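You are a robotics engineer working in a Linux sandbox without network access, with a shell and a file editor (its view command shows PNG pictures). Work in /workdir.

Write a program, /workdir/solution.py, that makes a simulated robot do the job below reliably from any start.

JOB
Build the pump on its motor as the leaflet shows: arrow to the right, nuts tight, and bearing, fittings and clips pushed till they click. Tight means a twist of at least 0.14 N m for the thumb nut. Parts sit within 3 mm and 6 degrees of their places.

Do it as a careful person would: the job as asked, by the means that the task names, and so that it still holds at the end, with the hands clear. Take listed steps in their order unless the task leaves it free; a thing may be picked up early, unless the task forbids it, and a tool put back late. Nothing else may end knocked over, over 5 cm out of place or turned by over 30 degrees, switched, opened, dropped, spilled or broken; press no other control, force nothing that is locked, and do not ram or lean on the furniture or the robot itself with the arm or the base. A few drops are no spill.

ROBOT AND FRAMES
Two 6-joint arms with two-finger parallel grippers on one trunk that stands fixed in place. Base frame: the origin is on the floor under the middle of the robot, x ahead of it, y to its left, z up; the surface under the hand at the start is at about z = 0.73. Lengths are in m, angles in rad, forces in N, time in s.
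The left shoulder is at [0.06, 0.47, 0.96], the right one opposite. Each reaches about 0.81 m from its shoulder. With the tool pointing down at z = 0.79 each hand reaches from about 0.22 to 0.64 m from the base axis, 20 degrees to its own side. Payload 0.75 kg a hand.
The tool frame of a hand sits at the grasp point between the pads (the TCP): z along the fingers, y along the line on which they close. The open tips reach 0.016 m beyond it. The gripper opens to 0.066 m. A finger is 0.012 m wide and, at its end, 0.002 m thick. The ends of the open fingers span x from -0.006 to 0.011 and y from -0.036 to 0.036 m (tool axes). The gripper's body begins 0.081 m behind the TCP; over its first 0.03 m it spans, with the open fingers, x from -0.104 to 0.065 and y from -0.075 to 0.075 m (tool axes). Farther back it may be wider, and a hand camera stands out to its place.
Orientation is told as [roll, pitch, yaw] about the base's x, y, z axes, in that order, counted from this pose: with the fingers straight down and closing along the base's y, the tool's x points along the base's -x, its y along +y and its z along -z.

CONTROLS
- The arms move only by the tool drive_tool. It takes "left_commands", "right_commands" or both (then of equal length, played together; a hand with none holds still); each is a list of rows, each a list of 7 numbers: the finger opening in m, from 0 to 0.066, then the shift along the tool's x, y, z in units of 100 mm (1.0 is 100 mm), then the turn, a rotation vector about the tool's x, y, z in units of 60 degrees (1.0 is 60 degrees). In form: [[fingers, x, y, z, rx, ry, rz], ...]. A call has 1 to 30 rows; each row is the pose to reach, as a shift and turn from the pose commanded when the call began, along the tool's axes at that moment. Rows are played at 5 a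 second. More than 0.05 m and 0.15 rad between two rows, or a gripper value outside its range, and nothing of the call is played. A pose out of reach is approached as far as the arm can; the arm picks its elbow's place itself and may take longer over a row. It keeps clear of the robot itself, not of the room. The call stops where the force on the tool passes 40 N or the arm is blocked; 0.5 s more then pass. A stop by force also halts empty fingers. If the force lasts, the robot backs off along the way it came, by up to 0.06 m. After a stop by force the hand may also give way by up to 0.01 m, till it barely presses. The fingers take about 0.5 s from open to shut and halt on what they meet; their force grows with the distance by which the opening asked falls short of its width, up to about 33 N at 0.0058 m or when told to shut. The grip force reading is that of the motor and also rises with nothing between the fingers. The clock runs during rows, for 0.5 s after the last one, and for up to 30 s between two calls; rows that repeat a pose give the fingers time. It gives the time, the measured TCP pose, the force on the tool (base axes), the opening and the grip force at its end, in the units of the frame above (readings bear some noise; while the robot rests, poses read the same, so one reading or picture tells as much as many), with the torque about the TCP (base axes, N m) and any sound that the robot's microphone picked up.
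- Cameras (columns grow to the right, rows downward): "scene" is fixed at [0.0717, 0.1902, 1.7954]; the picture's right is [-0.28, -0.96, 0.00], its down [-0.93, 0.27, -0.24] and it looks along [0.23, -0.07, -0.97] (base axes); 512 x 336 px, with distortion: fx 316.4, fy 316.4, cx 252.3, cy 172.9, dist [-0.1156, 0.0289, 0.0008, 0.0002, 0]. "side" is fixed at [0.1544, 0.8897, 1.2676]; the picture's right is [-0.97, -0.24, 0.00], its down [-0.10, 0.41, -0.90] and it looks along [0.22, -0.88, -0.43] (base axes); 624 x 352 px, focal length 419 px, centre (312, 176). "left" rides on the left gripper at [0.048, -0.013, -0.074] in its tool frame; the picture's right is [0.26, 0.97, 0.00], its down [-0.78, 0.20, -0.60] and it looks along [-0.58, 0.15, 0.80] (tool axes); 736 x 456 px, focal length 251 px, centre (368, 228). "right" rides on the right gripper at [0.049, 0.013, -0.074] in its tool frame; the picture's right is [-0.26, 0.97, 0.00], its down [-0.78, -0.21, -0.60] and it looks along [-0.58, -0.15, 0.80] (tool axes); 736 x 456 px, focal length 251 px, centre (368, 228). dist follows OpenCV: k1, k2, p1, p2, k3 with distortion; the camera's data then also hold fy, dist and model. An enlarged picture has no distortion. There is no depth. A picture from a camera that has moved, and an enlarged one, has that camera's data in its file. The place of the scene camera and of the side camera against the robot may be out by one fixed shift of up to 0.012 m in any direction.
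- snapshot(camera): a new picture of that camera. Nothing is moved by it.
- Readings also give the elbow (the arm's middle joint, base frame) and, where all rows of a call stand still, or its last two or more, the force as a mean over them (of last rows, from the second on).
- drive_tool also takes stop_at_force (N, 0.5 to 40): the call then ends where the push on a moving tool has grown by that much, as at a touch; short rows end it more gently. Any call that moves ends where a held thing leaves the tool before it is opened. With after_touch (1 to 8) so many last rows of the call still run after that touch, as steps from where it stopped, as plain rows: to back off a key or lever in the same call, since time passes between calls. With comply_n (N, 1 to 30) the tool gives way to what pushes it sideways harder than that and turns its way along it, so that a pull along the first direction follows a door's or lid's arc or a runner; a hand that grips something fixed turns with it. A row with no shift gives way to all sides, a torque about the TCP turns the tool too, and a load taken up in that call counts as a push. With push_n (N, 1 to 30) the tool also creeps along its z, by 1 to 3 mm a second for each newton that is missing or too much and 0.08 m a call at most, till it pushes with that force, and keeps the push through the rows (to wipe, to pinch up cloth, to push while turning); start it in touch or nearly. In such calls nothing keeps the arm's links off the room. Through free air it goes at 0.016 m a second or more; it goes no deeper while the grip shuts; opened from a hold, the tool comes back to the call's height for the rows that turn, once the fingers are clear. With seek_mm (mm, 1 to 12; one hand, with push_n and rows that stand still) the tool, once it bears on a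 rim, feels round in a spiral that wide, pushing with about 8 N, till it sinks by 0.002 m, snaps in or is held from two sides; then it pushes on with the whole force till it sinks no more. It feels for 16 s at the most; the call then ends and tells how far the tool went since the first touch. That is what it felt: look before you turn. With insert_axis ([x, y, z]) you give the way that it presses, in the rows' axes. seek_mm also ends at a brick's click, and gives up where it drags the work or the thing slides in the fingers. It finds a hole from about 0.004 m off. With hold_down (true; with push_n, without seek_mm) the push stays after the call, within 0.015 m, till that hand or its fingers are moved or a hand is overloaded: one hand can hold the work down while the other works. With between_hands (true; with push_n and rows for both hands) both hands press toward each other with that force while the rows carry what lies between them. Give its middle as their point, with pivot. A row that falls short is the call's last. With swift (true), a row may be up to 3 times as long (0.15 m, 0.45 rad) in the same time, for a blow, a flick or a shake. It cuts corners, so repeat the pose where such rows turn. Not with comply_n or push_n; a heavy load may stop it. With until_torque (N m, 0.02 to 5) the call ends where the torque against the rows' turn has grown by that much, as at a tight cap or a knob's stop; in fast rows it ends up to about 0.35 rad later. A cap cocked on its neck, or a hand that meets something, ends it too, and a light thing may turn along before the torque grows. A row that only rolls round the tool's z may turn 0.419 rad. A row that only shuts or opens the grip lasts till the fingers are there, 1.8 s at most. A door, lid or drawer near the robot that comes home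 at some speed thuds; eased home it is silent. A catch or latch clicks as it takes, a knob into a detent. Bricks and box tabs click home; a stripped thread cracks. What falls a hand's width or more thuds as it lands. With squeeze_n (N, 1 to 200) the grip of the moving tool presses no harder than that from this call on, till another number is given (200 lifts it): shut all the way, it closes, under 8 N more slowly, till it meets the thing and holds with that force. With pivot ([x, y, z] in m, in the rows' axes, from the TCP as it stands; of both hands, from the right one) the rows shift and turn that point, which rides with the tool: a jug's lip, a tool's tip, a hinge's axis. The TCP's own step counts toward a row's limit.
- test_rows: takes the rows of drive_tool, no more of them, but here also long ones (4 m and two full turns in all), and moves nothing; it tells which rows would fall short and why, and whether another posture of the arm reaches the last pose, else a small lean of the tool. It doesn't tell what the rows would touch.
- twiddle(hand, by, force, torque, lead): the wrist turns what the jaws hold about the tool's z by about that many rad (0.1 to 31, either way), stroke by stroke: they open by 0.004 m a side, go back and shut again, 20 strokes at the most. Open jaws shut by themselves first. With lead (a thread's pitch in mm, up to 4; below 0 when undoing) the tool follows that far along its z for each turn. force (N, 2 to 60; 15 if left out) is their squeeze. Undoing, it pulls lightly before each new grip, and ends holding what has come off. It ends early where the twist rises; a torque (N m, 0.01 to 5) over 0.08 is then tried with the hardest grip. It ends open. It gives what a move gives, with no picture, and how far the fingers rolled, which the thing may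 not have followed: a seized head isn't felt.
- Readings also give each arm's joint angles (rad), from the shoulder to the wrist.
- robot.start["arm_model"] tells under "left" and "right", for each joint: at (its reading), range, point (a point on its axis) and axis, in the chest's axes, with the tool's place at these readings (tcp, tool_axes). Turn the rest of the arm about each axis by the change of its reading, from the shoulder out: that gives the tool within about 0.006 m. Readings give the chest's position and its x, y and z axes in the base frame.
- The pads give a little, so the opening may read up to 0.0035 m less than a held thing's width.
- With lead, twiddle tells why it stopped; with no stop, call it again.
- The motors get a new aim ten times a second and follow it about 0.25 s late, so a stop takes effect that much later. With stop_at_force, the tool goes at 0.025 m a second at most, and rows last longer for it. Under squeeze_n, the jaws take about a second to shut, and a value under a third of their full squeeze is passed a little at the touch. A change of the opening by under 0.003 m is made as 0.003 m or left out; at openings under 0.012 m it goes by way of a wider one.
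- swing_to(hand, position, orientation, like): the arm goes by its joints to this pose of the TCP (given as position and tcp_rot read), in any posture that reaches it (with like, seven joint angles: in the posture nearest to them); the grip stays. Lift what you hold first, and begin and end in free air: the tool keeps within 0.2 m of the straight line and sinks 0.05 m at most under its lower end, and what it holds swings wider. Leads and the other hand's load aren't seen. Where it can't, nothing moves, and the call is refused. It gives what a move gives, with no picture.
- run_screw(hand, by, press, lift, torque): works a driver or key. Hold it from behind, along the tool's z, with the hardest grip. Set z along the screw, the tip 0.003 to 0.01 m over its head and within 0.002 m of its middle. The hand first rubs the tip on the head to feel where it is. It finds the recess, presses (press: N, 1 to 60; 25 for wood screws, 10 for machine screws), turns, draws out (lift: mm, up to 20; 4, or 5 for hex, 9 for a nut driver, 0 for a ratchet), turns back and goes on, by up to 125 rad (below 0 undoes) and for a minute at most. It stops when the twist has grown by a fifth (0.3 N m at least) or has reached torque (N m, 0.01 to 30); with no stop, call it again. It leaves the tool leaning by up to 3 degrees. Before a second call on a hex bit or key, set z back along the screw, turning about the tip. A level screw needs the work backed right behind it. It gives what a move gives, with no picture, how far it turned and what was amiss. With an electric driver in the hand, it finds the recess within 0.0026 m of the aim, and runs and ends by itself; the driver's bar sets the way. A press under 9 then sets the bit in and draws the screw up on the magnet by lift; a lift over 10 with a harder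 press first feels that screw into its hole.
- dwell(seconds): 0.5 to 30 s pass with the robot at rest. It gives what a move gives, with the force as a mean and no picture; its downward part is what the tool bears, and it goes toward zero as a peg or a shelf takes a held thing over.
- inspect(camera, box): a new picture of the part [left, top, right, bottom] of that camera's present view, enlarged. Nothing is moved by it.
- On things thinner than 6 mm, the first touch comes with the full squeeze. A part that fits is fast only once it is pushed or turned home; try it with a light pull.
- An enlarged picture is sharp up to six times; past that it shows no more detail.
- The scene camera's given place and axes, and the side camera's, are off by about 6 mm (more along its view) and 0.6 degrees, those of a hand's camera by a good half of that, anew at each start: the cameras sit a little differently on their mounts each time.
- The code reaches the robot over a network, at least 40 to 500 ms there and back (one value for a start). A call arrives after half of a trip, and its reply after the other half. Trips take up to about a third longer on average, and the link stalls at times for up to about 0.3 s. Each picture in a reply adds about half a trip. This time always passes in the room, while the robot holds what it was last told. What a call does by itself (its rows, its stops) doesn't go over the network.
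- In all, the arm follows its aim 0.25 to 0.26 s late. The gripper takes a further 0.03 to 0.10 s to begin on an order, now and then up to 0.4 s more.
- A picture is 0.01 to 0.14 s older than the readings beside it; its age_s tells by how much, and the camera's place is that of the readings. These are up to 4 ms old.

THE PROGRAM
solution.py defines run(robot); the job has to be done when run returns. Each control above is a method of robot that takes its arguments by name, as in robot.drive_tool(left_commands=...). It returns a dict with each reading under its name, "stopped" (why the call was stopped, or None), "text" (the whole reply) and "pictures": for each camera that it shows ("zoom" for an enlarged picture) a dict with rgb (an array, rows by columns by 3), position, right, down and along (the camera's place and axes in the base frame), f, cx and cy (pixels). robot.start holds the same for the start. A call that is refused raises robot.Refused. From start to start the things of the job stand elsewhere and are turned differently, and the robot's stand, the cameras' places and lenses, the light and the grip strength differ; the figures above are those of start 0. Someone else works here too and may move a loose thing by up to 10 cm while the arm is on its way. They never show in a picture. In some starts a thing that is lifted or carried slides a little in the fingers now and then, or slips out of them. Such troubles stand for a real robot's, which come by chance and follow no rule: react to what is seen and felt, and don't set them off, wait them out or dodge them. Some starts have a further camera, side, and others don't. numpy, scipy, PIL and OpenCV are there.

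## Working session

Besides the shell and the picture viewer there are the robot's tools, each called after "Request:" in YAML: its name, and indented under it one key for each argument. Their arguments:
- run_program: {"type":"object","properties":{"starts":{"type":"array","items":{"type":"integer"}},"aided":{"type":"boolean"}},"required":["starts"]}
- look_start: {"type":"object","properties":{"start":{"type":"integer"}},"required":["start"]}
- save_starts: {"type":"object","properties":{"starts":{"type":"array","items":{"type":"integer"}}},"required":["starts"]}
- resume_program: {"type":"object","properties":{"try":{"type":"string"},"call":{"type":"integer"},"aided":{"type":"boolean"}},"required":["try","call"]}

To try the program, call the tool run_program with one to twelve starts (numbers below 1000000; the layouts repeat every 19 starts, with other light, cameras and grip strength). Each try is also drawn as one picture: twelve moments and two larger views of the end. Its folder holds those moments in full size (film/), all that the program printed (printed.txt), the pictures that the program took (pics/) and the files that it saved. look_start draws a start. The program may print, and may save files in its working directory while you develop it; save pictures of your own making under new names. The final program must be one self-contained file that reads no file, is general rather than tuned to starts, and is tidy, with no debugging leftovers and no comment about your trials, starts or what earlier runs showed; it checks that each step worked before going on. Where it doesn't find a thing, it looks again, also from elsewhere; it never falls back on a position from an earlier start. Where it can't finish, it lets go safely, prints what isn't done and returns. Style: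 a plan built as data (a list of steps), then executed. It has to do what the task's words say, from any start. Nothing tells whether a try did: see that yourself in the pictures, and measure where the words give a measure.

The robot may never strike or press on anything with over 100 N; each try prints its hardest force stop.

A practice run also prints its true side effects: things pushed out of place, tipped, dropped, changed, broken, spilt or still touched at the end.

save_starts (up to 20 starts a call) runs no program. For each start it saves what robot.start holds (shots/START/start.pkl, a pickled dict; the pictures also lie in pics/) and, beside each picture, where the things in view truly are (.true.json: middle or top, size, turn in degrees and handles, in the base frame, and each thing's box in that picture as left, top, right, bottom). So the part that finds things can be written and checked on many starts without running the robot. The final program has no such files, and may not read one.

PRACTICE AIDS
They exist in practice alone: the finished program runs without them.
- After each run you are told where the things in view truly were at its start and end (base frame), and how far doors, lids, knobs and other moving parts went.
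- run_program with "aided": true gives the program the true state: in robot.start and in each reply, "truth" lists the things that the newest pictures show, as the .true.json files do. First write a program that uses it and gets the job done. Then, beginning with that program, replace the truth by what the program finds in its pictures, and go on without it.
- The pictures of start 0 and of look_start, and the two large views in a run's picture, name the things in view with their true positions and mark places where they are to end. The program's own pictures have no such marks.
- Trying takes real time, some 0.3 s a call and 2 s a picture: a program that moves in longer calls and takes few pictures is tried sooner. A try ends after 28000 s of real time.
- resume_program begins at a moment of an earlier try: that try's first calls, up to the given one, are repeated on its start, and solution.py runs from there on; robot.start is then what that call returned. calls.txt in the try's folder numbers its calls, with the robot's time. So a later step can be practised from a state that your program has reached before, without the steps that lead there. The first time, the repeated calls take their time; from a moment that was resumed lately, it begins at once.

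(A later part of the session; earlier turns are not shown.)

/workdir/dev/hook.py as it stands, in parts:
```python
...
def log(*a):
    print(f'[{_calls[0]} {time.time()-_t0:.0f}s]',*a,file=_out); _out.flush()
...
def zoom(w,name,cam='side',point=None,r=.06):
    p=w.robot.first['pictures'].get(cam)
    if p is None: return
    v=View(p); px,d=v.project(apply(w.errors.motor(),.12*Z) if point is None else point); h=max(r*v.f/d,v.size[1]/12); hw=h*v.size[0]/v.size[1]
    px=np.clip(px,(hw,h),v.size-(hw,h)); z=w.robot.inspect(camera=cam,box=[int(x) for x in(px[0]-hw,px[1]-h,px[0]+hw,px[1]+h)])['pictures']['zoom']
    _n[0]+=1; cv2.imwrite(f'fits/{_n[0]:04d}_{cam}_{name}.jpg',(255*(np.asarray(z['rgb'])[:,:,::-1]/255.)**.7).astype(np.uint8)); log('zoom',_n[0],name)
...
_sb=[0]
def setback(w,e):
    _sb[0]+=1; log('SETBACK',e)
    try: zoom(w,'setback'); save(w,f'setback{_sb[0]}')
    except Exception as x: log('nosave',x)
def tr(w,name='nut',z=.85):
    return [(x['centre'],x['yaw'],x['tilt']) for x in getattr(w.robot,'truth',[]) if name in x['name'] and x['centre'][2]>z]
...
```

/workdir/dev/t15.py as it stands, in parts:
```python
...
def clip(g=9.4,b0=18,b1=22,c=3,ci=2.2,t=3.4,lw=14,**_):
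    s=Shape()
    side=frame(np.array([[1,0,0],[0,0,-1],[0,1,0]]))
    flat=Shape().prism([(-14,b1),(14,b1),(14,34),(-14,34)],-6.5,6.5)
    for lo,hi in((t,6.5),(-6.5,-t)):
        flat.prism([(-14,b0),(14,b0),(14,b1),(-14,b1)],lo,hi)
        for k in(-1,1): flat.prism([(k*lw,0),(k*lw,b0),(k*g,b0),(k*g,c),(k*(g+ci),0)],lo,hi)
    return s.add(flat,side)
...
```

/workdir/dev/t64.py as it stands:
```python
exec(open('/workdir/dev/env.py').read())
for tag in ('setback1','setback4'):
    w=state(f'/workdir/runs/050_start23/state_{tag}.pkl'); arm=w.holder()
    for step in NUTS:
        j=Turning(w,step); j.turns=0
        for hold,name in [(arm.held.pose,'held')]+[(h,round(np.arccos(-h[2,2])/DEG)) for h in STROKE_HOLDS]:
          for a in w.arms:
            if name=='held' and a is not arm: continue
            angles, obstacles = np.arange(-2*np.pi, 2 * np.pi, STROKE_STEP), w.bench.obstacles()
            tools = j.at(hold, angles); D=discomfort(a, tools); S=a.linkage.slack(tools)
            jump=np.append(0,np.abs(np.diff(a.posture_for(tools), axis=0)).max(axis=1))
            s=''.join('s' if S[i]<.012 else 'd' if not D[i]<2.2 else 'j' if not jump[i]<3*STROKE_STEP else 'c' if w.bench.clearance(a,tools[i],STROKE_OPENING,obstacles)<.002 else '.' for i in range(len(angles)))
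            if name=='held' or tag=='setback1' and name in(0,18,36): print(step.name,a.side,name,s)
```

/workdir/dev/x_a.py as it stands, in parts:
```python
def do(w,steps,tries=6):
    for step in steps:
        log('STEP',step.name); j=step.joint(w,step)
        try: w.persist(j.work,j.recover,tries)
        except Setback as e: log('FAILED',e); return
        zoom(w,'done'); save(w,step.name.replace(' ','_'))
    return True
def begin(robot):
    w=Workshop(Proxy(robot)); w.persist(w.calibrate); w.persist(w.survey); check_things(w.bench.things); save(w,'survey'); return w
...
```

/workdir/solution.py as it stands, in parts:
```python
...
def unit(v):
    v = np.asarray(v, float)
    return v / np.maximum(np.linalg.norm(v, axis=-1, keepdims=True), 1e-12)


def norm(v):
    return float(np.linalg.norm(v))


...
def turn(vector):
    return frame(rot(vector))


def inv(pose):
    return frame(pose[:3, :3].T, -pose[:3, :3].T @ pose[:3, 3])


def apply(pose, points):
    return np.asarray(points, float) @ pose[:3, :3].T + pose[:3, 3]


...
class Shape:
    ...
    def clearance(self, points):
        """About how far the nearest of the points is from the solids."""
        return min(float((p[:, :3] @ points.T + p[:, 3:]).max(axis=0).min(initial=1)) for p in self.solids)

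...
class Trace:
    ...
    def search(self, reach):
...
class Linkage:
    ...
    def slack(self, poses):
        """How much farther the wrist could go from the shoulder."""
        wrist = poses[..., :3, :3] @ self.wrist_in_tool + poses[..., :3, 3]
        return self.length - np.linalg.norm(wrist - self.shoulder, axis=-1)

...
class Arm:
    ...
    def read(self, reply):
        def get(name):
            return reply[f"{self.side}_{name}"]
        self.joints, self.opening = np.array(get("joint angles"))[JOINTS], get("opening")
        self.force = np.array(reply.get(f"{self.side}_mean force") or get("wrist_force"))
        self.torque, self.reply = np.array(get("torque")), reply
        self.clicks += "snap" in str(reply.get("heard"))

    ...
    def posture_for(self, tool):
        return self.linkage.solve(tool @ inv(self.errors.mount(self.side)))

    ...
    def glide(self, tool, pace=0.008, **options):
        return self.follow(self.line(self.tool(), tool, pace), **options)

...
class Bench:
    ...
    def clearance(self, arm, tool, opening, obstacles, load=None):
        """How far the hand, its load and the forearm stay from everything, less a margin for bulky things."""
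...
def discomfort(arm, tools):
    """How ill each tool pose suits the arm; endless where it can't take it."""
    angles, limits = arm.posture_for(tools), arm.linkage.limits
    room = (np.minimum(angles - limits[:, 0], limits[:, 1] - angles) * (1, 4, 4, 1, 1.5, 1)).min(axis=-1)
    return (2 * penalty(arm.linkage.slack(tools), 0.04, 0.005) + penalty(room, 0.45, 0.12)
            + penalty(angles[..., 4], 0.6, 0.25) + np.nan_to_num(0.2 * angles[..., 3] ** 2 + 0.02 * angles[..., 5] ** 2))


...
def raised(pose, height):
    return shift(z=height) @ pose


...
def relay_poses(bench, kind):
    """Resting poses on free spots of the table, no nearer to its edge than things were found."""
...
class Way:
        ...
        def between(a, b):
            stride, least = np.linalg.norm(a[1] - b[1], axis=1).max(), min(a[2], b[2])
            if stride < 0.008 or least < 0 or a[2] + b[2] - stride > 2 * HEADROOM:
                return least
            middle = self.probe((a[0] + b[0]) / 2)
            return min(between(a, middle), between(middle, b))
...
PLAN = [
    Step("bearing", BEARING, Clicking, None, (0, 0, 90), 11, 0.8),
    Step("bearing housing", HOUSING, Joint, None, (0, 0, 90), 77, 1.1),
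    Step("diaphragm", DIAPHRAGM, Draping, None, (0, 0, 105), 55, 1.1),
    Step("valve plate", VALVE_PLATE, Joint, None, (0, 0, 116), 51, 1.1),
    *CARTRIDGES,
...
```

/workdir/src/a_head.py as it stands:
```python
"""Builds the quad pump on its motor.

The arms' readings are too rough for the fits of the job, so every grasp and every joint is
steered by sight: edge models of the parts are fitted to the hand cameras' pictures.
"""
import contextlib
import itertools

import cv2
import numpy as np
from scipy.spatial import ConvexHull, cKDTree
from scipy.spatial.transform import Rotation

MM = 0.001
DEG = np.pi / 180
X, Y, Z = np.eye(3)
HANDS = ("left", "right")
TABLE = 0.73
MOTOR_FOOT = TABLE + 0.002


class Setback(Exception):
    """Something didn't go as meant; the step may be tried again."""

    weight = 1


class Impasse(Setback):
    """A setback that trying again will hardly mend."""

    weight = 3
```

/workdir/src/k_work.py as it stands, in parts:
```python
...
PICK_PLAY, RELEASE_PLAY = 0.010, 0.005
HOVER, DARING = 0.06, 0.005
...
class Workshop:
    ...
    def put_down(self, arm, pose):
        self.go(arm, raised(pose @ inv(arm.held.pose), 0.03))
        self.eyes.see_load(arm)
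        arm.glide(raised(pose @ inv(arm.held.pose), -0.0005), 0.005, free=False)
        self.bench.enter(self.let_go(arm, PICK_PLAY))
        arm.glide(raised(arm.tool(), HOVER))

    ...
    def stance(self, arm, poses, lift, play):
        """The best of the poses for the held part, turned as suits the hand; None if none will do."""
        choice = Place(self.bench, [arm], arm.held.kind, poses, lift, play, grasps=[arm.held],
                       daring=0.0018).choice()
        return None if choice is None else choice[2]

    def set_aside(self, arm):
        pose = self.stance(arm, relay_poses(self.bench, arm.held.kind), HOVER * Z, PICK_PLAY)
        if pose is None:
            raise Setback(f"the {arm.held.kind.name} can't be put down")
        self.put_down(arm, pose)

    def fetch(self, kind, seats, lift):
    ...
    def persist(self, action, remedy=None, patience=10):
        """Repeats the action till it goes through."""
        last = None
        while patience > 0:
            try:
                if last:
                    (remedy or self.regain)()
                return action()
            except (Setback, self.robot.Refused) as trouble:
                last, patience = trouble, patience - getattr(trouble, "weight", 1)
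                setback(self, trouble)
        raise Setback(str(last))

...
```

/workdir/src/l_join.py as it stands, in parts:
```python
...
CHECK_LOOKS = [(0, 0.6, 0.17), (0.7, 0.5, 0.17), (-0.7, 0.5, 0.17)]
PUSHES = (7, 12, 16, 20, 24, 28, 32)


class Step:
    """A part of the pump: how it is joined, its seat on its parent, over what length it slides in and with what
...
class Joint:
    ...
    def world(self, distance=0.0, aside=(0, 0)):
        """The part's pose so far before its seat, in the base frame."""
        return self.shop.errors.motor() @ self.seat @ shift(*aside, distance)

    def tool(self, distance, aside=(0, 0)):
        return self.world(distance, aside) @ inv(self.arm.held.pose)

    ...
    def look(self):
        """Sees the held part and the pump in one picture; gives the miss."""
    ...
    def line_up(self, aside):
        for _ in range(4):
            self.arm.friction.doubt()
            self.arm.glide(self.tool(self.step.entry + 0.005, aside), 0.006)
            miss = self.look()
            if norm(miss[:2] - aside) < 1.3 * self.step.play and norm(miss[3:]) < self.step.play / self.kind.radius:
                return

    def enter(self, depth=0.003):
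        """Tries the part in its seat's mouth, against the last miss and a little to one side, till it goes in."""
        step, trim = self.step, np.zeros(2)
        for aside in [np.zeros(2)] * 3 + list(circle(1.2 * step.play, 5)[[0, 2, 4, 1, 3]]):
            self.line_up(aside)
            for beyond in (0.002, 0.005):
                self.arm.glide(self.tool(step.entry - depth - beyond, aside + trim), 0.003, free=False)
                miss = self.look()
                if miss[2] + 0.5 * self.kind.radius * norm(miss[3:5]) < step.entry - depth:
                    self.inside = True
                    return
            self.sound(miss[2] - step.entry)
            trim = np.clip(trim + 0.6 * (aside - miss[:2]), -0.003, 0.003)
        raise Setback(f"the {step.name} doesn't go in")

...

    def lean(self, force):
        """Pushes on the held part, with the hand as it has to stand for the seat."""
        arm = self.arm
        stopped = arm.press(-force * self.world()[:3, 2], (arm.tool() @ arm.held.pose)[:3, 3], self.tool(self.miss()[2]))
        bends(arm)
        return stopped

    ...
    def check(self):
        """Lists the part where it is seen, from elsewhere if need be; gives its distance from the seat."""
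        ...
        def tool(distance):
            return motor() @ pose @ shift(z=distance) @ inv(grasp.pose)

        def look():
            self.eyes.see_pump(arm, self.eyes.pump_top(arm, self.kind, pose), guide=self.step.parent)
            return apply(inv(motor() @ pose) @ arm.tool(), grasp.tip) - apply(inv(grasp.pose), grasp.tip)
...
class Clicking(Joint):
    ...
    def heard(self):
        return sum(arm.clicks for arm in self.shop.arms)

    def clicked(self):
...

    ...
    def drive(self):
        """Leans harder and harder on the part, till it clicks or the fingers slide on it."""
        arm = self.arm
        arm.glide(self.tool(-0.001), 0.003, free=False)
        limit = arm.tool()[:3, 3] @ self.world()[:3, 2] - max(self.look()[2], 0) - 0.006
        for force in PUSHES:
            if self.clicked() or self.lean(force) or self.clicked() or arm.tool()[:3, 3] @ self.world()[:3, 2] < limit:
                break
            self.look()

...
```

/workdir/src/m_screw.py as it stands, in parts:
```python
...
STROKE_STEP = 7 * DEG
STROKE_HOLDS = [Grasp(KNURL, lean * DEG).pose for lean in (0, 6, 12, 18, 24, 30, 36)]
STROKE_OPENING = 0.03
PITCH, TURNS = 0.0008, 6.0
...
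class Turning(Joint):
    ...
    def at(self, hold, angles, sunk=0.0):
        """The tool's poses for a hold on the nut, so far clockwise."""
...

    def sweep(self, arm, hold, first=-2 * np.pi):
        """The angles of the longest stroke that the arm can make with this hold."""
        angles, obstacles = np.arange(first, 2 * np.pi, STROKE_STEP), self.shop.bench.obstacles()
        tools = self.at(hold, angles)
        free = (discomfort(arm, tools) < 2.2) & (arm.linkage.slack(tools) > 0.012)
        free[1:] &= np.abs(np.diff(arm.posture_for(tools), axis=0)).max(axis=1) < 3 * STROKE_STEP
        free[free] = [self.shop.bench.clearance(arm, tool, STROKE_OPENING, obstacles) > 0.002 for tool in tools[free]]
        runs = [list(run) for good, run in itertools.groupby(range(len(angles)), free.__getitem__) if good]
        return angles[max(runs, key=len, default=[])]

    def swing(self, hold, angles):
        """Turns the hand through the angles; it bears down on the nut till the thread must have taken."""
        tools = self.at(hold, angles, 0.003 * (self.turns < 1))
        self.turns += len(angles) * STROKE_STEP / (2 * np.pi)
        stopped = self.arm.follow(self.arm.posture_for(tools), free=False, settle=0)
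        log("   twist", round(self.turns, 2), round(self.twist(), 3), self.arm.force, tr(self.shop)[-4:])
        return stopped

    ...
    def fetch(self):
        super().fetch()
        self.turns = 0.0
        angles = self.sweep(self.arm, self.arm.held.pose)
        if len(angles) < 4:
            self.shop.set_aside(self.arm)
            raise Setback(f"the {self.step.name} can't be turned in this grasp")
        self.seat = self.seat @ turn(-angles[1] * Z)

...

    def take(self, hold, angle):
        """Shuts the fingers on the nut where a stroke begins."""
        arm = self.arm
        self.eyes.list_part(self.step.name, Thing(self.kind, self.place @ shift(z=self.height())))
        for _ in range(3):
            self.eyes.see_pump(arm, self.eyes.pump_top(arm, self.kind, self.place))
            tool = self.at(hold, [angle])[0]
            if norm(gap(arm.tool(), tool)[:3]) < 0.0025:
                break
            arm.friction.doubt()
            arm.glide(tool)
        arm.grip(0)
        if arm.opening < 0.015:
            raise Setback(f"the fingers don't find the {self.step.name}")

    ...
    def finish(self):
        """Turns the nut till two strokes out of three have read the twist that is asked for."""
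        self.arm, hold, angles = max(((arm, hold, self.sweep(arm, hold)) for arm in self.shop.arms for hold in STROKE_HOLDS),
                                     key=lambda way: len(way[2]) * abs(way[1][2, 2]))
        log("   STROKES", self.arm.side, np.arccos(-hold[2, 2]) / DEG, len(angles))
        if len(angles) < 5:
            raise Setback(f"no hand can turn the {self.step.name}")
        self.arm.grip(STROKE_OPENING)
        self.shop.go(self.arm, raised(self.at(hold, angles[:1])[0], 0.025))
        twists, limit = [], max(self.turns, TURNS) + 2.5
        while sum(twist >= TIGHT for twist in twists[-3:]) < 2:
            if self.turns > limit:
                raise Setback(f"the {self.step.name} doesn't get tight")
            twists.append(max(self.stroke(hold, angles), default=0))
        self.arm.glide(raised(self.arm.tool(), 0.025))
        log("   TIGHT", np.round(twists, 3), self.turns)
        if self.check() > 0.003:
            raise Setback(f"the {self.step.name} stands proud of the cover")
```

```bash
cd /workdir; f(){ sed -n "/STEP $2/,/SAVED $3/p" runs/$1/out.txt | grep 'load\| J \[\|LEG\|SETB\|CHECK' | sed 's/^\[[0-9]* [0-9]*s\] *//; s/  */ /g' | awk '/^load/{l=$3" "$6" "$7" "$8" "$9; next} {print substr($0,1,150), l; l=""}' | sed -E 's/\[(\(\[[^)]*\), )+/[../' | head -${4:-22}; }; f 050_start31 'cartridge 2' cartridge_2; f 050_start31 'cartridge 3' cartridge_3;  f 050_start23 'cartridge 3' cartridge_3 24; f 050_start26 'fitting 2' fitting_2 30
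```

```text
LEG cartridge left 15 True 0.12 [362.79 200.27 737.61] 0.0 
J [-0.7 0.4 55. 1.9 0.2 -0. ] F [-0. 0. 1.] [..([0.459, 0.166, 0.917], 92.0, 1)] s=0.57 [ 6.37 0.06 27.04]
J [ 0.3 -0.4 13.1 -1. -0.1 0. ] F [ 0. 0. -1.] [..([0.46, 0.167, 0.875], 91.0, 1)] s=0.54 [ 6.32 0.12 27.15]
J [-0.8 -0.5 5.8 3.5 0.2 0. ] F [-1. 1. 4.] [..([0.461, 0.165, 0.868], 91.0, 1)] s=0.60 [ 7.07 0.13 26.92]
J [-0.3 -1.5 5.5 -0.6 0.3 0. ] F [-2. 2. 4.] [([0.461, 0.165, 0.868], 91.0, 4)] s=0.58 [ 7.04 0.18 26.83]
J [-1.3 -1.2 13.1 1.5 0.1 0. ] F [-1. -0. -0.] [..([0.462, 0.164, 0.874], 91.0, 4)] s=0.51 [ 8.16 0.01 25.37]
J [-0. 0.4 11.4 -0. -0.1 0. ] F [ 0. -1. -0.] [..([0.461, 0.166, 0.872], 91.0, 5)] s=0.48 [ 8.13 -0.02 25.37]
J [-0.2 -0. 6.4 -0.4 -0.1 0. ] F [-1. 2. 6.] [([0.461, 0.166, 0.867], 91.0, 5)] s=0.54 [ 8.11 0.04 25.32]
J [-0.2 -0.2 6.6 -1.4 0.2 -0. ] F [-5. 3. 9.] [([0.461, 0.166, 0.867], 91.0, 5)] s=0.47 [ 7.96 0.04 25.38]
J [-0.2 1.9 13.2 1.8 0.1 -0. ] F [-2. 1. -0.] [..([0.46, 0.166, 0.873], 91.0, 4)] s=0.47 [ 8.74 -0.05 24.53]
J [ 0.5 -1.9 13.9 -1.5 -0.1 0. ] F [-1. 1. -1.] [..([0.463, 0.166, 0.874], 91.0, 6)] s=0.47 [ 8.54 -0.05 24.57]
J [-0.2 -0.1 12.9 0.4 0.2 -0. ] F [ 1. -0. -0.] [..([0.462, 0.165, 0.873], 91.0, 5)] s=0.47 [ 8.62 -0.02 24.47]
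J [-0.5 -0.9 8.5 0.1 0.3 0. ] F [0. 0. 1.] [([0.462, 0.165, 0.869], 91.0, 5)] s=0.52 [ 8.72 -0.01 24.42]
J [-0.7 -2.9 8.4 -1.1 0.1 0. ] F [0. 0. 2.] [..([0.464, 0.164, 0.869], 91.0, 7)] s=0.47 [ 8.73 0.06 24.43]
J [ 0.2 -0. 12.3 -0.1 0.1 -0. ] F [-1. 0. 0.] [..([0.461, 0.166, 0.873], 91.0, 5)] s=0.45 [ 8.55 0.08 24.71]
J [ 0.4 1.1 6.7 -0.4 0.2 0. ] F [-0. -1. 1.] [([0.46, 0.166, 0.867], 91.0, 6)] s=0.51 [ 8.59 0.03 24.66]
J [ 0.6 1.3 4.7 -0.5 0. -0. ] F [-1. -0. 1.] [([0.46, 0.167, 0.865], 91.0, 6)] s=0.43 [ 8.6 0.1 24.65]
CHECK cartridge 2 [ 0.75 0.29 2.41 -0.24 -0.6 -0. ] 
CHECK cartridge 2 [-0.59 0.49 -0.15 -1.48 -2.79 0. ] 
CHECK cartridge 2 [-1.01 0.47 0.25 -1.15 -2.75 -0. ] 
LEG cartridge left -45 True 2.86 [374.68 351.44 735.02] 0.0 
J [-0.3 0.5 55.3 -0.1 -0. -0. ] F [-0. 2. -1.] [..([0.46, 0.167, 0.862], 90.0, 9)] s=0.68 [-6.43 0.41 24.97] 
J [-2.7 -0.1 12.7 -0.5 0.2 -0. ] F [-1. 2. -0.] [..([0.46, 0.167, 0.862], 90.0, 9)] s=0.71 [-6.54 0.42 24.9 ]
J [ 0.8 0.2 12.1 -0.2 0.1 -0. ] F [-0. 1. 0.] [..([0.46, 0.167, 0.862], 90.0, 9)] s=0.71 [-6.53 0.31 24.95] 
J [ 1. -0.3 5.8 -1.1 -0.3 0. ] F [-0. 0. 0.] [..([0.46, 0.167, 0.862], 91.0, 9)] s=0.69 [-6.74 0.36 24.58] 
J [ 0.8 0.3 5.4 0.6 -0.1 -0. ] F [-2. 2. 3.] [..([0.46, 0.167, 0.862], 91.0, 9)] s=0.71 [-6.74 0.35 24.63] 
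J [ 1.7 0.1 13.9 1. 0.1 -0. ] F [ 0. -1. 0.] [..([0.459, 0.167, 0.862], 90.0, 9)] s=0.72 [-6.55 0.32 24.88] 
J [ 0.7 -0.9 12.1 0.2 -0.2 0. ] F [-0. -1. -1.] [..([0.459, 0.167, 0.862], 90.0, 9 s=0.70 [-6.55 0.35 24.9 ]
J [ 0.5 0.7 5.6 -1.3 -0.2 -0. ] F [ 0. -0. 0.] [..([0.46, 0.167, 0.862], 90.0, 9)] s=0.73 [-6.79 0.36 24.59] 
J [ 0.7 0.9 5.2 0.7 -0.4 0. ] F [-2. -0. 3.] [..([0.46, 0.167, 0.862], 91.0, 9)] s=0.70 [-6.73 0.35 24.61] 
J [-1.4 1.2 12.5 0.8 0.2 -0. ] F [ 1. -1. -0.] [..([0.459, 0.167, 0.862], 90.0, 9)] s=0.69 [-6.62 0.38 24.8 ]
J [ 1.2 -0.2 12.5 -0.1 0.1 -0. ] F [ 1. -0. -1.] [..([0.459, 0.167, 0.862], 90.0, 9) s=0.70 [-6.6 0.32 24.88] 
J [-0.2 0.8 13.9 0.2 -0.2 0. ] F [ 0. -1. 1.] [..([0.459, 0.167, 0.862], 90.0, 9)] s=0.72 [-6.63 0.32 24.9 ]
J [-0.8 -0.9 5.8 -0.8 -0.2 0. ] F [-0. 0. -0.] [..([0.459, 0.167, 0.862], 91.0, 9) s=0.71 [-6.75 0.36 24.61] 
J [-0.6 -0.2 4.4 0.3 -0. -0. ] F [-1. 1. 2.] [..([0.46, 0.167, 0.862], 91.0, 9)] s=0.72 [-6.74 0.35 24.61] 
CHECK cartridge 3 [ 0.17 0.16 3.02 -0.28 -0.15 -0. ] 
CHECK cartridge 3 [-0.2 0.35 -1.21 -0.62 0.04 0. ] 
CHECK cartridge 3 [-0.49 0.33 -0.3 -0.29 -0.45 0. ] 
LEG cartridge right 30 True 0.35 [333.22 116.36 738.4 ] 0.0 
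J [-1.8 -1.7 55.9 -0.7 -0.3 -0. ] F [ 0. 2. -0.] [..([0.526, 0.0, 0.861], 152.0,  s=0.71 [ 9.9 -0.17 27.28]
J [-1.4 0.7 12.1 1.6 0.1 -0. ] F [ 3. 4. -1.] [..([0.526, 0.0, 0.861], 152.0, 0)] s=0.57 [10.3 -0.25 26.99] 
J [-0.4 0.5 15.7 -1.1 0.1 -0. ] F [-1. -2. -0.] [..([0.526, 0.0, 0.861], 152.0, 0 s=0.62 [10.03 -0.23 27.21] 
J [ 1.9 0.1 9. 0.3 -0.2 0. ] F [-3. -3. -0.] [..([0.526, 0.0, 0.861], 152.0, 0)] s=0.64 [10.17 -0.18 27.11] 
J [ 3.2 -3.8 7.4 -0.8 -0.5 0. ] F [0. 2. 3.] [..([0.527, 0.0, 0.861], 152.0, 0)] s=0.67 [10.16 -0.1 27.12] 
J [ 2.4 -2. 17.8 -1. -0.7 -0. ] F [-2. -4. -1.] [..([0.527, 0.0, 0.861], 152.0,  s=0.64 [10.13 0.11 26.79] 
J [ 1.2 -1.1 11.9 0.1 0.2 0. ] F [ 0. 1. -0.] [..([0.527, 0.0, 0.861], 152.0, 0) s=0.61 [10.16 -0.03 26.78] 
J [ 1.8 -1.4 12.2 -0. -0.1 -0. ] F [ 0. 0. -1.] [..([0.527, 0.0, 0.861], 152.0,  s=0.63 [10.16 -0.03 26.78] 
J [-1.5 -0.5 12.9 -0. 0.1 -0. ] F [-1. 0. 0.] [..([0.527, 0.0, 0.861], 152.0, 0) s=0.66 [10.21 -0.02 26.74] 
J [-0.9 0.2 6.6 0.1 -0.2 -0. ] F [3. 4. 2.] [..([0.527, 0.0, 0.861], 152.0, 0)] s=0.49 [10.43 -0.08 26.66] 
J [-0.9 0.3 6.5 -0.9 -0.4 -0. ] F [ 1. 1. -0.] [..([0.527, 0.0, 0.861], 152.0, 0) s=0.49 [10.42 -0.06 26.65] 
J [-0.6 1.3 11.6 -0.9 0.2 0. ] F [-1. -2. -0.] [..([0.526, -0.001, 0.861], 152.0,  s=0.59 [10.76 0.05 25.57] 
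J [ 0.2 2.3 12.3 0.1 0.1 0. ] F [-2. -2. -0.] [..([0.526, -0.001, 0.861], 152.0,  s=0.59 [10.71 0.04 25.6 ]
J [ 1.1 -1.2 17.1 -0.5 0. 0. ] F [-1. -2. -1.] [..([0.526, -0.001, 0.861], 152.0, s=0.51 [10.57 0.1 25.64] 
J [-0.7 -1.5 10.3 0.4 -0.3 0. ] F [-0. 1. -1.] [..([0.526, -0.001, 0.861], 152.0, s=0.61 [10.76 0.03 25.57] 
J [-2.5 -2.2 8.7 -1.9 -0.2 0. ] F [-1. -0. 3.] [..([0.526, -0.001, 0.861], 152.0, s=0.47 [10.46 0.13 25.53] 
J [-2.3 -1.5 8.6 -0.3 -0.5 -0. ] F [-1. -0. 4.] [..([0.526, -0.001, 0.861], 152.0 s=0.51 [10.77 0.02 25.53] 
J [-1.6 -0.9 14.9 -0.6 0.2 -0. ] F [-3. -2. 0.] [..([0.526, -0.001, 0.861], 152.0, s=0.58 [10.4 -0. 26.12] 
J [ 1.6 0.1 9.9 0.6 0.2 -0. ] F [ 1. 1. -1.] [..([0.526, -0.001, 0.861], 152.0, 0) s=0.58 [10.5 0.01 26.01] 
J [ 0.5 2.1 7.5 0.4 -0.2 -0. ] F [-0. -1. -0.] [..([0.526, -0.001, 0.861], 152.0,  s=0.60 [10.72 0.01 25.9 ]
J [ 0.3 -0.2 3.6 -0.3 -0.3 0. ] F [1. 0. 4.] [..([0.526, 0.0, 0.861], 152.0, 0)] s=0.56 [10.79 -0.06 25.84] 
CHECK cartridge 3 [0.25 0.59 3.28 0.03 0.64 0. ] 
CHECK cartridge 3 [ 0.63 0.37 -0.1 0.6 0.38 0. ] 
LEG fitting left -82 True 1.03 [259.42 221.49 746.14] 0.0 
J [-1.2 0.9 27. 0.3 0. 0.2] F [-2. 1. -0.] [..([0.409, -0.157, 0.874], 0.0, 90)] s=0.66 [-21.01 -0.19 18.8 ]
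J [ 2. 0. 15.9 0.1 -0.1 -0. ] F [-1. 2. -1.] [..([0.409, -0.157, 0.874], 0.0, 90)] s=0.66 [-20.98 -0.17 18.69] 
J [ 1.2 -0.9 14.4 -0.1 -0.3 0. ] F [ 0. 1. -0.] [..([0.409, -0.157, 0.874], 0.0, 90)] s=0.64 [-21. -0.21 18.69] 
J [ 0. 0.4 14. -0.3 0.1 -0.1] F [ 0. -1. -1.] [..([0.409, -0.157, 0.874], 0.0, 90)] s=0.67 [-21. -0.18 18.71] 
J [-0.2 0.8 7.6 0.9 0. 0.3] F [-3. 4. -1.] [..([0.409, -0.157, 0.874], 0.0, 90)] s=0.64 [-20.94 -0.15 18.81] 
J [-0.2 1.4 7.5 1.3 0. 0.4] F [-6. 11. 4.] [..([0.409, -0.157, 0.874], 0.0, 90)] s=0.65 [-20.94 -0.13 18.81] 
J [-2.1 0.9 11.9 0.4 0.2 -0. ] F [-0. -1. -1.] [..([0.409, -0.157, 0.874], 0.0, 90)] s=0.61 [-20.45 -0.25 18. ]
J [ 0.6 0.5 15.9 0.2 0.2 -0.1] F [ 0. -2. 0.] [..([0.409, -0.157, 0.874], 0.0, 90)] s=0.60 [-20.47 -0.27 17.97] 
J [ 1.4 1.3 9.5 0.5 -0.3 0.3] F [-3. 2. 3.] [..([0.409, -0.157, 0.874], 0.0, 90)] s=0.61 [-20.42 -0.19 17.99] 
J [1.2 1.3 9.5 1.4 0.2 0.4] F [-3. 8. 4.] [..([0.409, -0.157, 0.874], 0.0, 90)] s=0.60 [-20.4 -0.27 18.04] 
J [-0.6 -0.1 17.6 -0.4 0. -0. ] F [-0. 1. -1.] [..([0.409, -0.157, 0.874], 0.0, 90)] s=0.64 [-20.6 -0.22 18.11] 
J [ 0.1 0.7 8.4 1. -0.2 0.5] F [-1. 4. -1.] [..([0.409, -0.157, 0.874], 0.0, 90)] s=0.61 [-20.53 -0.27 18.15] 
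J [ 0.3 1.1 8.1 1.8 -0.3 0.4] F [-5. 10. 4.] [..([0.409, -0.157, 0.874], 0.0, 90)] s=0.62 [-20.52 -0.19 18.22] 
J [ 1.4 -0.1 11.9 -0.1 0.1 0. ] F [ 2. -1. 0.] [..([0.409, -0.157, 0.874], 0.0, 90)] s=0.59 [-20.32 -0.29 17.72] 
J [ 2.2 3.5 10.6 1. -0.3 0.3] F [-1. 3. -1.] [..([0.409, -0.157, 0.874], 0.0, 90)] s=0.59 [-20.3 -0.28 17.79] 
J [ 3.3 5.6 10.5 1.3 -0.1 0.3] F [-3. 6. 1.] [..([0.409, -0.157, 0.874], 0.0, 90)] s=0.64 [-20.62 -0.23 18.15] 
J [ 1.3 0.4 16.1 -0.2 -0. -0.1] F [-2. 1. -1.] [..([0.409, -0.157, 0.874], 0.0, 90)] s=0.66 [-20.89 -0.22 18.45] 
J [-0.4 3.1 16.3 0.2 0.1 0. ] F [ 0. -0. -0.] [..([0.409, -0.157, 0.874], 0.0, 90)] s=0.66 [-20.9 -0.23 18.45] 
J [ 0.6 -2.9 13.8 -0.4 -0.4 -0.1] F [-0. -0. -1.] [..([0.409, -0.157, 0.874], 0.0, 90)] s=0.67 [-20.9 -0.23 18.48] 
J [-3.4 2.8 15.5 0.4 0.5 0.1] F [-1. 2. -1.] [..([0.409, -0.157, 0.874], 0.0, 90)] s=0.65 [-20.88 -0.22 18.46] 
J [-0.4 -0.2 8.2 0.7 -0.3 0. ] F [ 0. 1. -2.] [..([0.409, -0.157, 0.874], 0.0, 90)] s=0.66 [-20.86 -0.21 18.62] 
J [-0.6 0.4 4.3 0.5 -0.2 0.1] F [ 2. 0. -4.] [..([0.409, -0.157, 0.874], 0.0, 90)] s=0.64 [-20.82 -0.21 18.65] 
J [-0.5 1.3 0.9 0.7 0. 0. ] F [-2. 2. 2.] [..([0.409, -0.157, 0.874], 0.0, 90)] s=0.67 [-20.83 -0.22 18.64] 
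J [-0.3 1. 0.7 0.4 -0.1 0.1] F [-1. 7. -1.] [..([0.409, -0.157, 0.874], 0.0, 90)] s=0.68 [-20.83 -0.24 18.6 ]
J [-0.5 0.9 0.6 0.1 -0.1 0.1] F [ 1. 11. -2.] [..([0.409, -0.158, 0.874], 0.0, 90)] s=0.68 [-20.83 -0.23 18.6 ]
J [-0.3 1.1 0.9 0.2 -0.2 0.2] F [-0. 15. -4.] [..([0.409, -0.158, 0.874], 0.0, 90)] s=0.63 [-20.8 -0.28 18.68] 
J [-0.2 0.5 0.3 0.6 -0.4 0.3] F [ 1. 17. -4.] [..([0.409, -0.158, 0.874], 0.0, 90)] s=0.68 [-20.62 -0.28 18.84] 
CHECK fitting 2 [-1.14 0.22 0.01 -0.36 -0.16 0.29] 
```

```bash
cd /workdir; python3 - <<'E'
from dev.ed import *
between('l_join.py','    def enter(self, depth=0.003):\n        """Tries','    def lean(self','''    def asides(self):
        """Where to try the part round its seat: mostly along the camera's view, where sight is least sure."""
        along = unit(apply(inv(self.world()) @ self.arm.tool(), self.arm.camera[:3, 3])[:2])
        return self.step.play * np.array(TRIES) @ np.array([along, (-along[1], along[0])])

    def enter(self):
        """Tries the part in its seat's mouth, against the last miss and a little to one side, till it goes in."""
        step, trim = self.step, np.zeros(2)
        for aside in self.asides():
            self.line_up(aside)
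            for beyond in (0.005, 0.008, 0.012):
                self.arm.glide(self.tool(step.entry - beyond, aside + trim), 0.003, free=False)
                miss = self.look()
                depth = step.entry - miss[2] - 0.5 * self.kind.radius * norm(miss[3:5])
                if depth > ENTERED:
                    self.inside = True
                    return
                if beyond > 0.005 and (self.kind.is_plate or depth < 0.001):
                    break
            trim = np.clip(trim + 0.6 * (aside - miss[:2]), -0.003, 0.003)
        raise Setback(f"the {step.name} doesn't go in")

''')
sub('l_join.py','PUSHES = (7, 12, 16, 20, 24, 28, 32)\n','''PUSHES = (7, 12, 16, 20, 24, 28, 32)
ENTERED = 0.003
TRIES = [(0, 0), (0, 0), (0, 0), (1.3, 0), (-1.3, 0), (0, 1.2), (0, -1.2), (2.6, 0), (-2.6, 0)]
''')
sub('l_join.py','''    def enter(self, depth=0.003):
        self.clicks = self.heard()
        super().enter(depth)''','''    def enter(self):
        self.clicks = self.heard()
        super().enter()''')
sub('l_join.py','for force in PUSHES:\n            if self.clicked()','for force in PUSHES[:-2]:\n            if self.clicked()')
between('m_screw.py','    def sweep(self','    def swing','''    def passable(self, arm, hold, angles):
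        """Which of the angles the arm can turn to with this hold, each from the one before it."""
        tools, obstacles = self.at(hold, angles), self.shop.bench.obstacles()
        free = (discomfort(arm, tools) < 2.2) & (arm.linkage.slack(tools) > 0.012)
        free[1:] &= ~(np.abs(np.diff(arm.posture_for(tools), axis=0)).max(axis=1) > 3 * STROKE_STEP)
        free[free] = [self.shop.bench.clearance(arm, tool, STROKE_OPENING, obstacles) > 0.002 for tool in tools[free]]
        return free

    def sweep(self, arm, hold):
        """The angles of the longest stroke that the arm can make with this hold."""
        angles = np.arange(-2 * np.pi, 2 * np.pi, STROKE_STEP)
        free = self.passable(arm, hold, angles)
        runs = [list(run) for good, run in itertools.groupby(range(len(angles)), free.__getitem__) if good]
        return angles[max(runs, key=len, default=[])]

''')
between('m_screw.py','        if len(angles) < 4:','    def take','''        if len(angles) > 1:
            self.seat = self.seat @ turn(-angles[1] * Z)

    def drive(self):
        """Starts the nut on its thread, as far as the hand can turn it in the grasp that brought it."""
        hold, angles = self.arm.held.pose, np.arange(0, 2 * np.pi, STROKE_STEP)
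        reached = np.logical_and.accumulate(self.passable(self.arm, hold, angles)[1:])
        if reached.any():
            self.swing(hold, angles[1:][reached])

''')
sub('m_screw.py','(0, 6, 12, 18, 24, 30, 36)','range(0, 43, 6)')
sub('m_screw.py','''        self.arm, hold, angles = max(''','''        if self.turns < TURNS:
            self.check()
        self.arm, hold, angles = max(''')
sub('k_work.py','''        pose = self.stance(arm, relay_poses(self.bench, arm.held.kind), HOVER * Z, PICK_PLAY)
        if pose is None:
            raise Setback(f"the {arm.held.kind.name} can't be put down")
        self.put_down(arm, pose)
''','''        """Puts the held part on a free spot; from a little above it, if the fingers stand out below the part."""
        for height in (0, 0.005, 0.012, 0.025):
            pose = self.stance(arm, raised(relay_poses(self.bench, arm.held.kind), height), HOVER * Z, PICK_PLAY)
            if pose is not None:
                return self.put_down(arm, pose)
        raise Setback(f"the {arm.held.kind.name} can't be put down")
''')
sub('k_work.py','except (Setback, self.robot.Refused) as trouble:','except (*TROUBLES, self.robot.Refused) as trouble:')
sub('a_head.py','''    weight = 3
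''','''    weight = 3


TROUBLES = (Setback, ValueError, ArithmeticError, LookupError, RuntimeError, cv2.error)
''')
sub('dev/hook.py',"    _sb[0]+=1; log('SETBACK',e)\n","    _sb[0]+=1; log('SETBACK',e)\n    if not isinstance(e,Setback):\n        import traceback; log('CRASH',traceback.format_exc())\n")
E
cat > dev/final.py <<'E'
"""Builds the self-contained solution.py from src, without the development calls."""
import ast,glob,re,sys
DEV={'log','note','keep_scan','trace_move','setback','bends'}
text='\n\n'.join(open(f).read().rstrip('\n')+'\n' for f in sorted(glob.glob('/workdir/src/*.py')))
lines=text.split('\n'); drop=set()
for node in ast.walk(ast.parse(text)):
    if isinstance(node,ast.Expr) and isinstance(node.value,ast.Call) and getattr(node.value.func,'id',None) in DEV:
        drop|=set(range(node.lineno-1,node.end_lineno))
out='\n'.join(l for i,l in enumerate(lines) if i not in drop)
ast.parse(out); assert not re.search(r'\bKK\b|\btr\(',out)
open(sys.argv[1] if len(sys.argv)>1 else '/workdir/solution.py','w').write(out); print(len(out.split('\n')),'lines; longest',max(map(len,out.split('\n'))))
E
python3 dev/final.py /tmp/f.py; python3 -m pyflakes /tmp/f.py 2>&1 | head; cat > dev/x_full.py <<'E'
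def run(robot):
    w=begin(robot); do(w,PLAN,10); w.persist(w.stand_down,patience=3); zoom(w,'end')
E
dev/build.sh hook.py x_a.py x_full.py; sed -i 's/for hold,name in.*/for hold,name in [(arm.held.pose,"held")]+[(h,round(np.arccos(-h[2,2])\/DEG)) for h in STROKE_HOLDS[-2:]]:/; s/name in(0,18,36)/name in(36,42)/' dev/t64.py; python3 dev/t64.py | head -5
```

```text
2345 lines; longest 125
python3.13: No module named pyflakes
2495 solution.py
thumb nut 1 right held ssssssssssssssssssssssssss......jjj.....sssssssssssssssssssssssssssssssssssssj.....jjj.....ssssssssssss
thumb nut 1 left 36 .sssssssssssssssssssssssssssssssssssss..............sssssssssssssssssssssssssssssssssssssj.............
thumb nut 1 right 36 ssssssssssssssssssssssssssss.........sssssssssssssssssssssssssssssssssssssssssss........sssssssssssssss
thumb nut 1 left 42 ..sssssssssssssssssssssssssssssssssssj...............ssssssssssssssssssssssssssssssssssss..............
thumb nut 1 right 42 sssssssssssssssssssssssssss...........ssssssssssssssssssssssssssssssssssssssssj...........sssssssssssss
```

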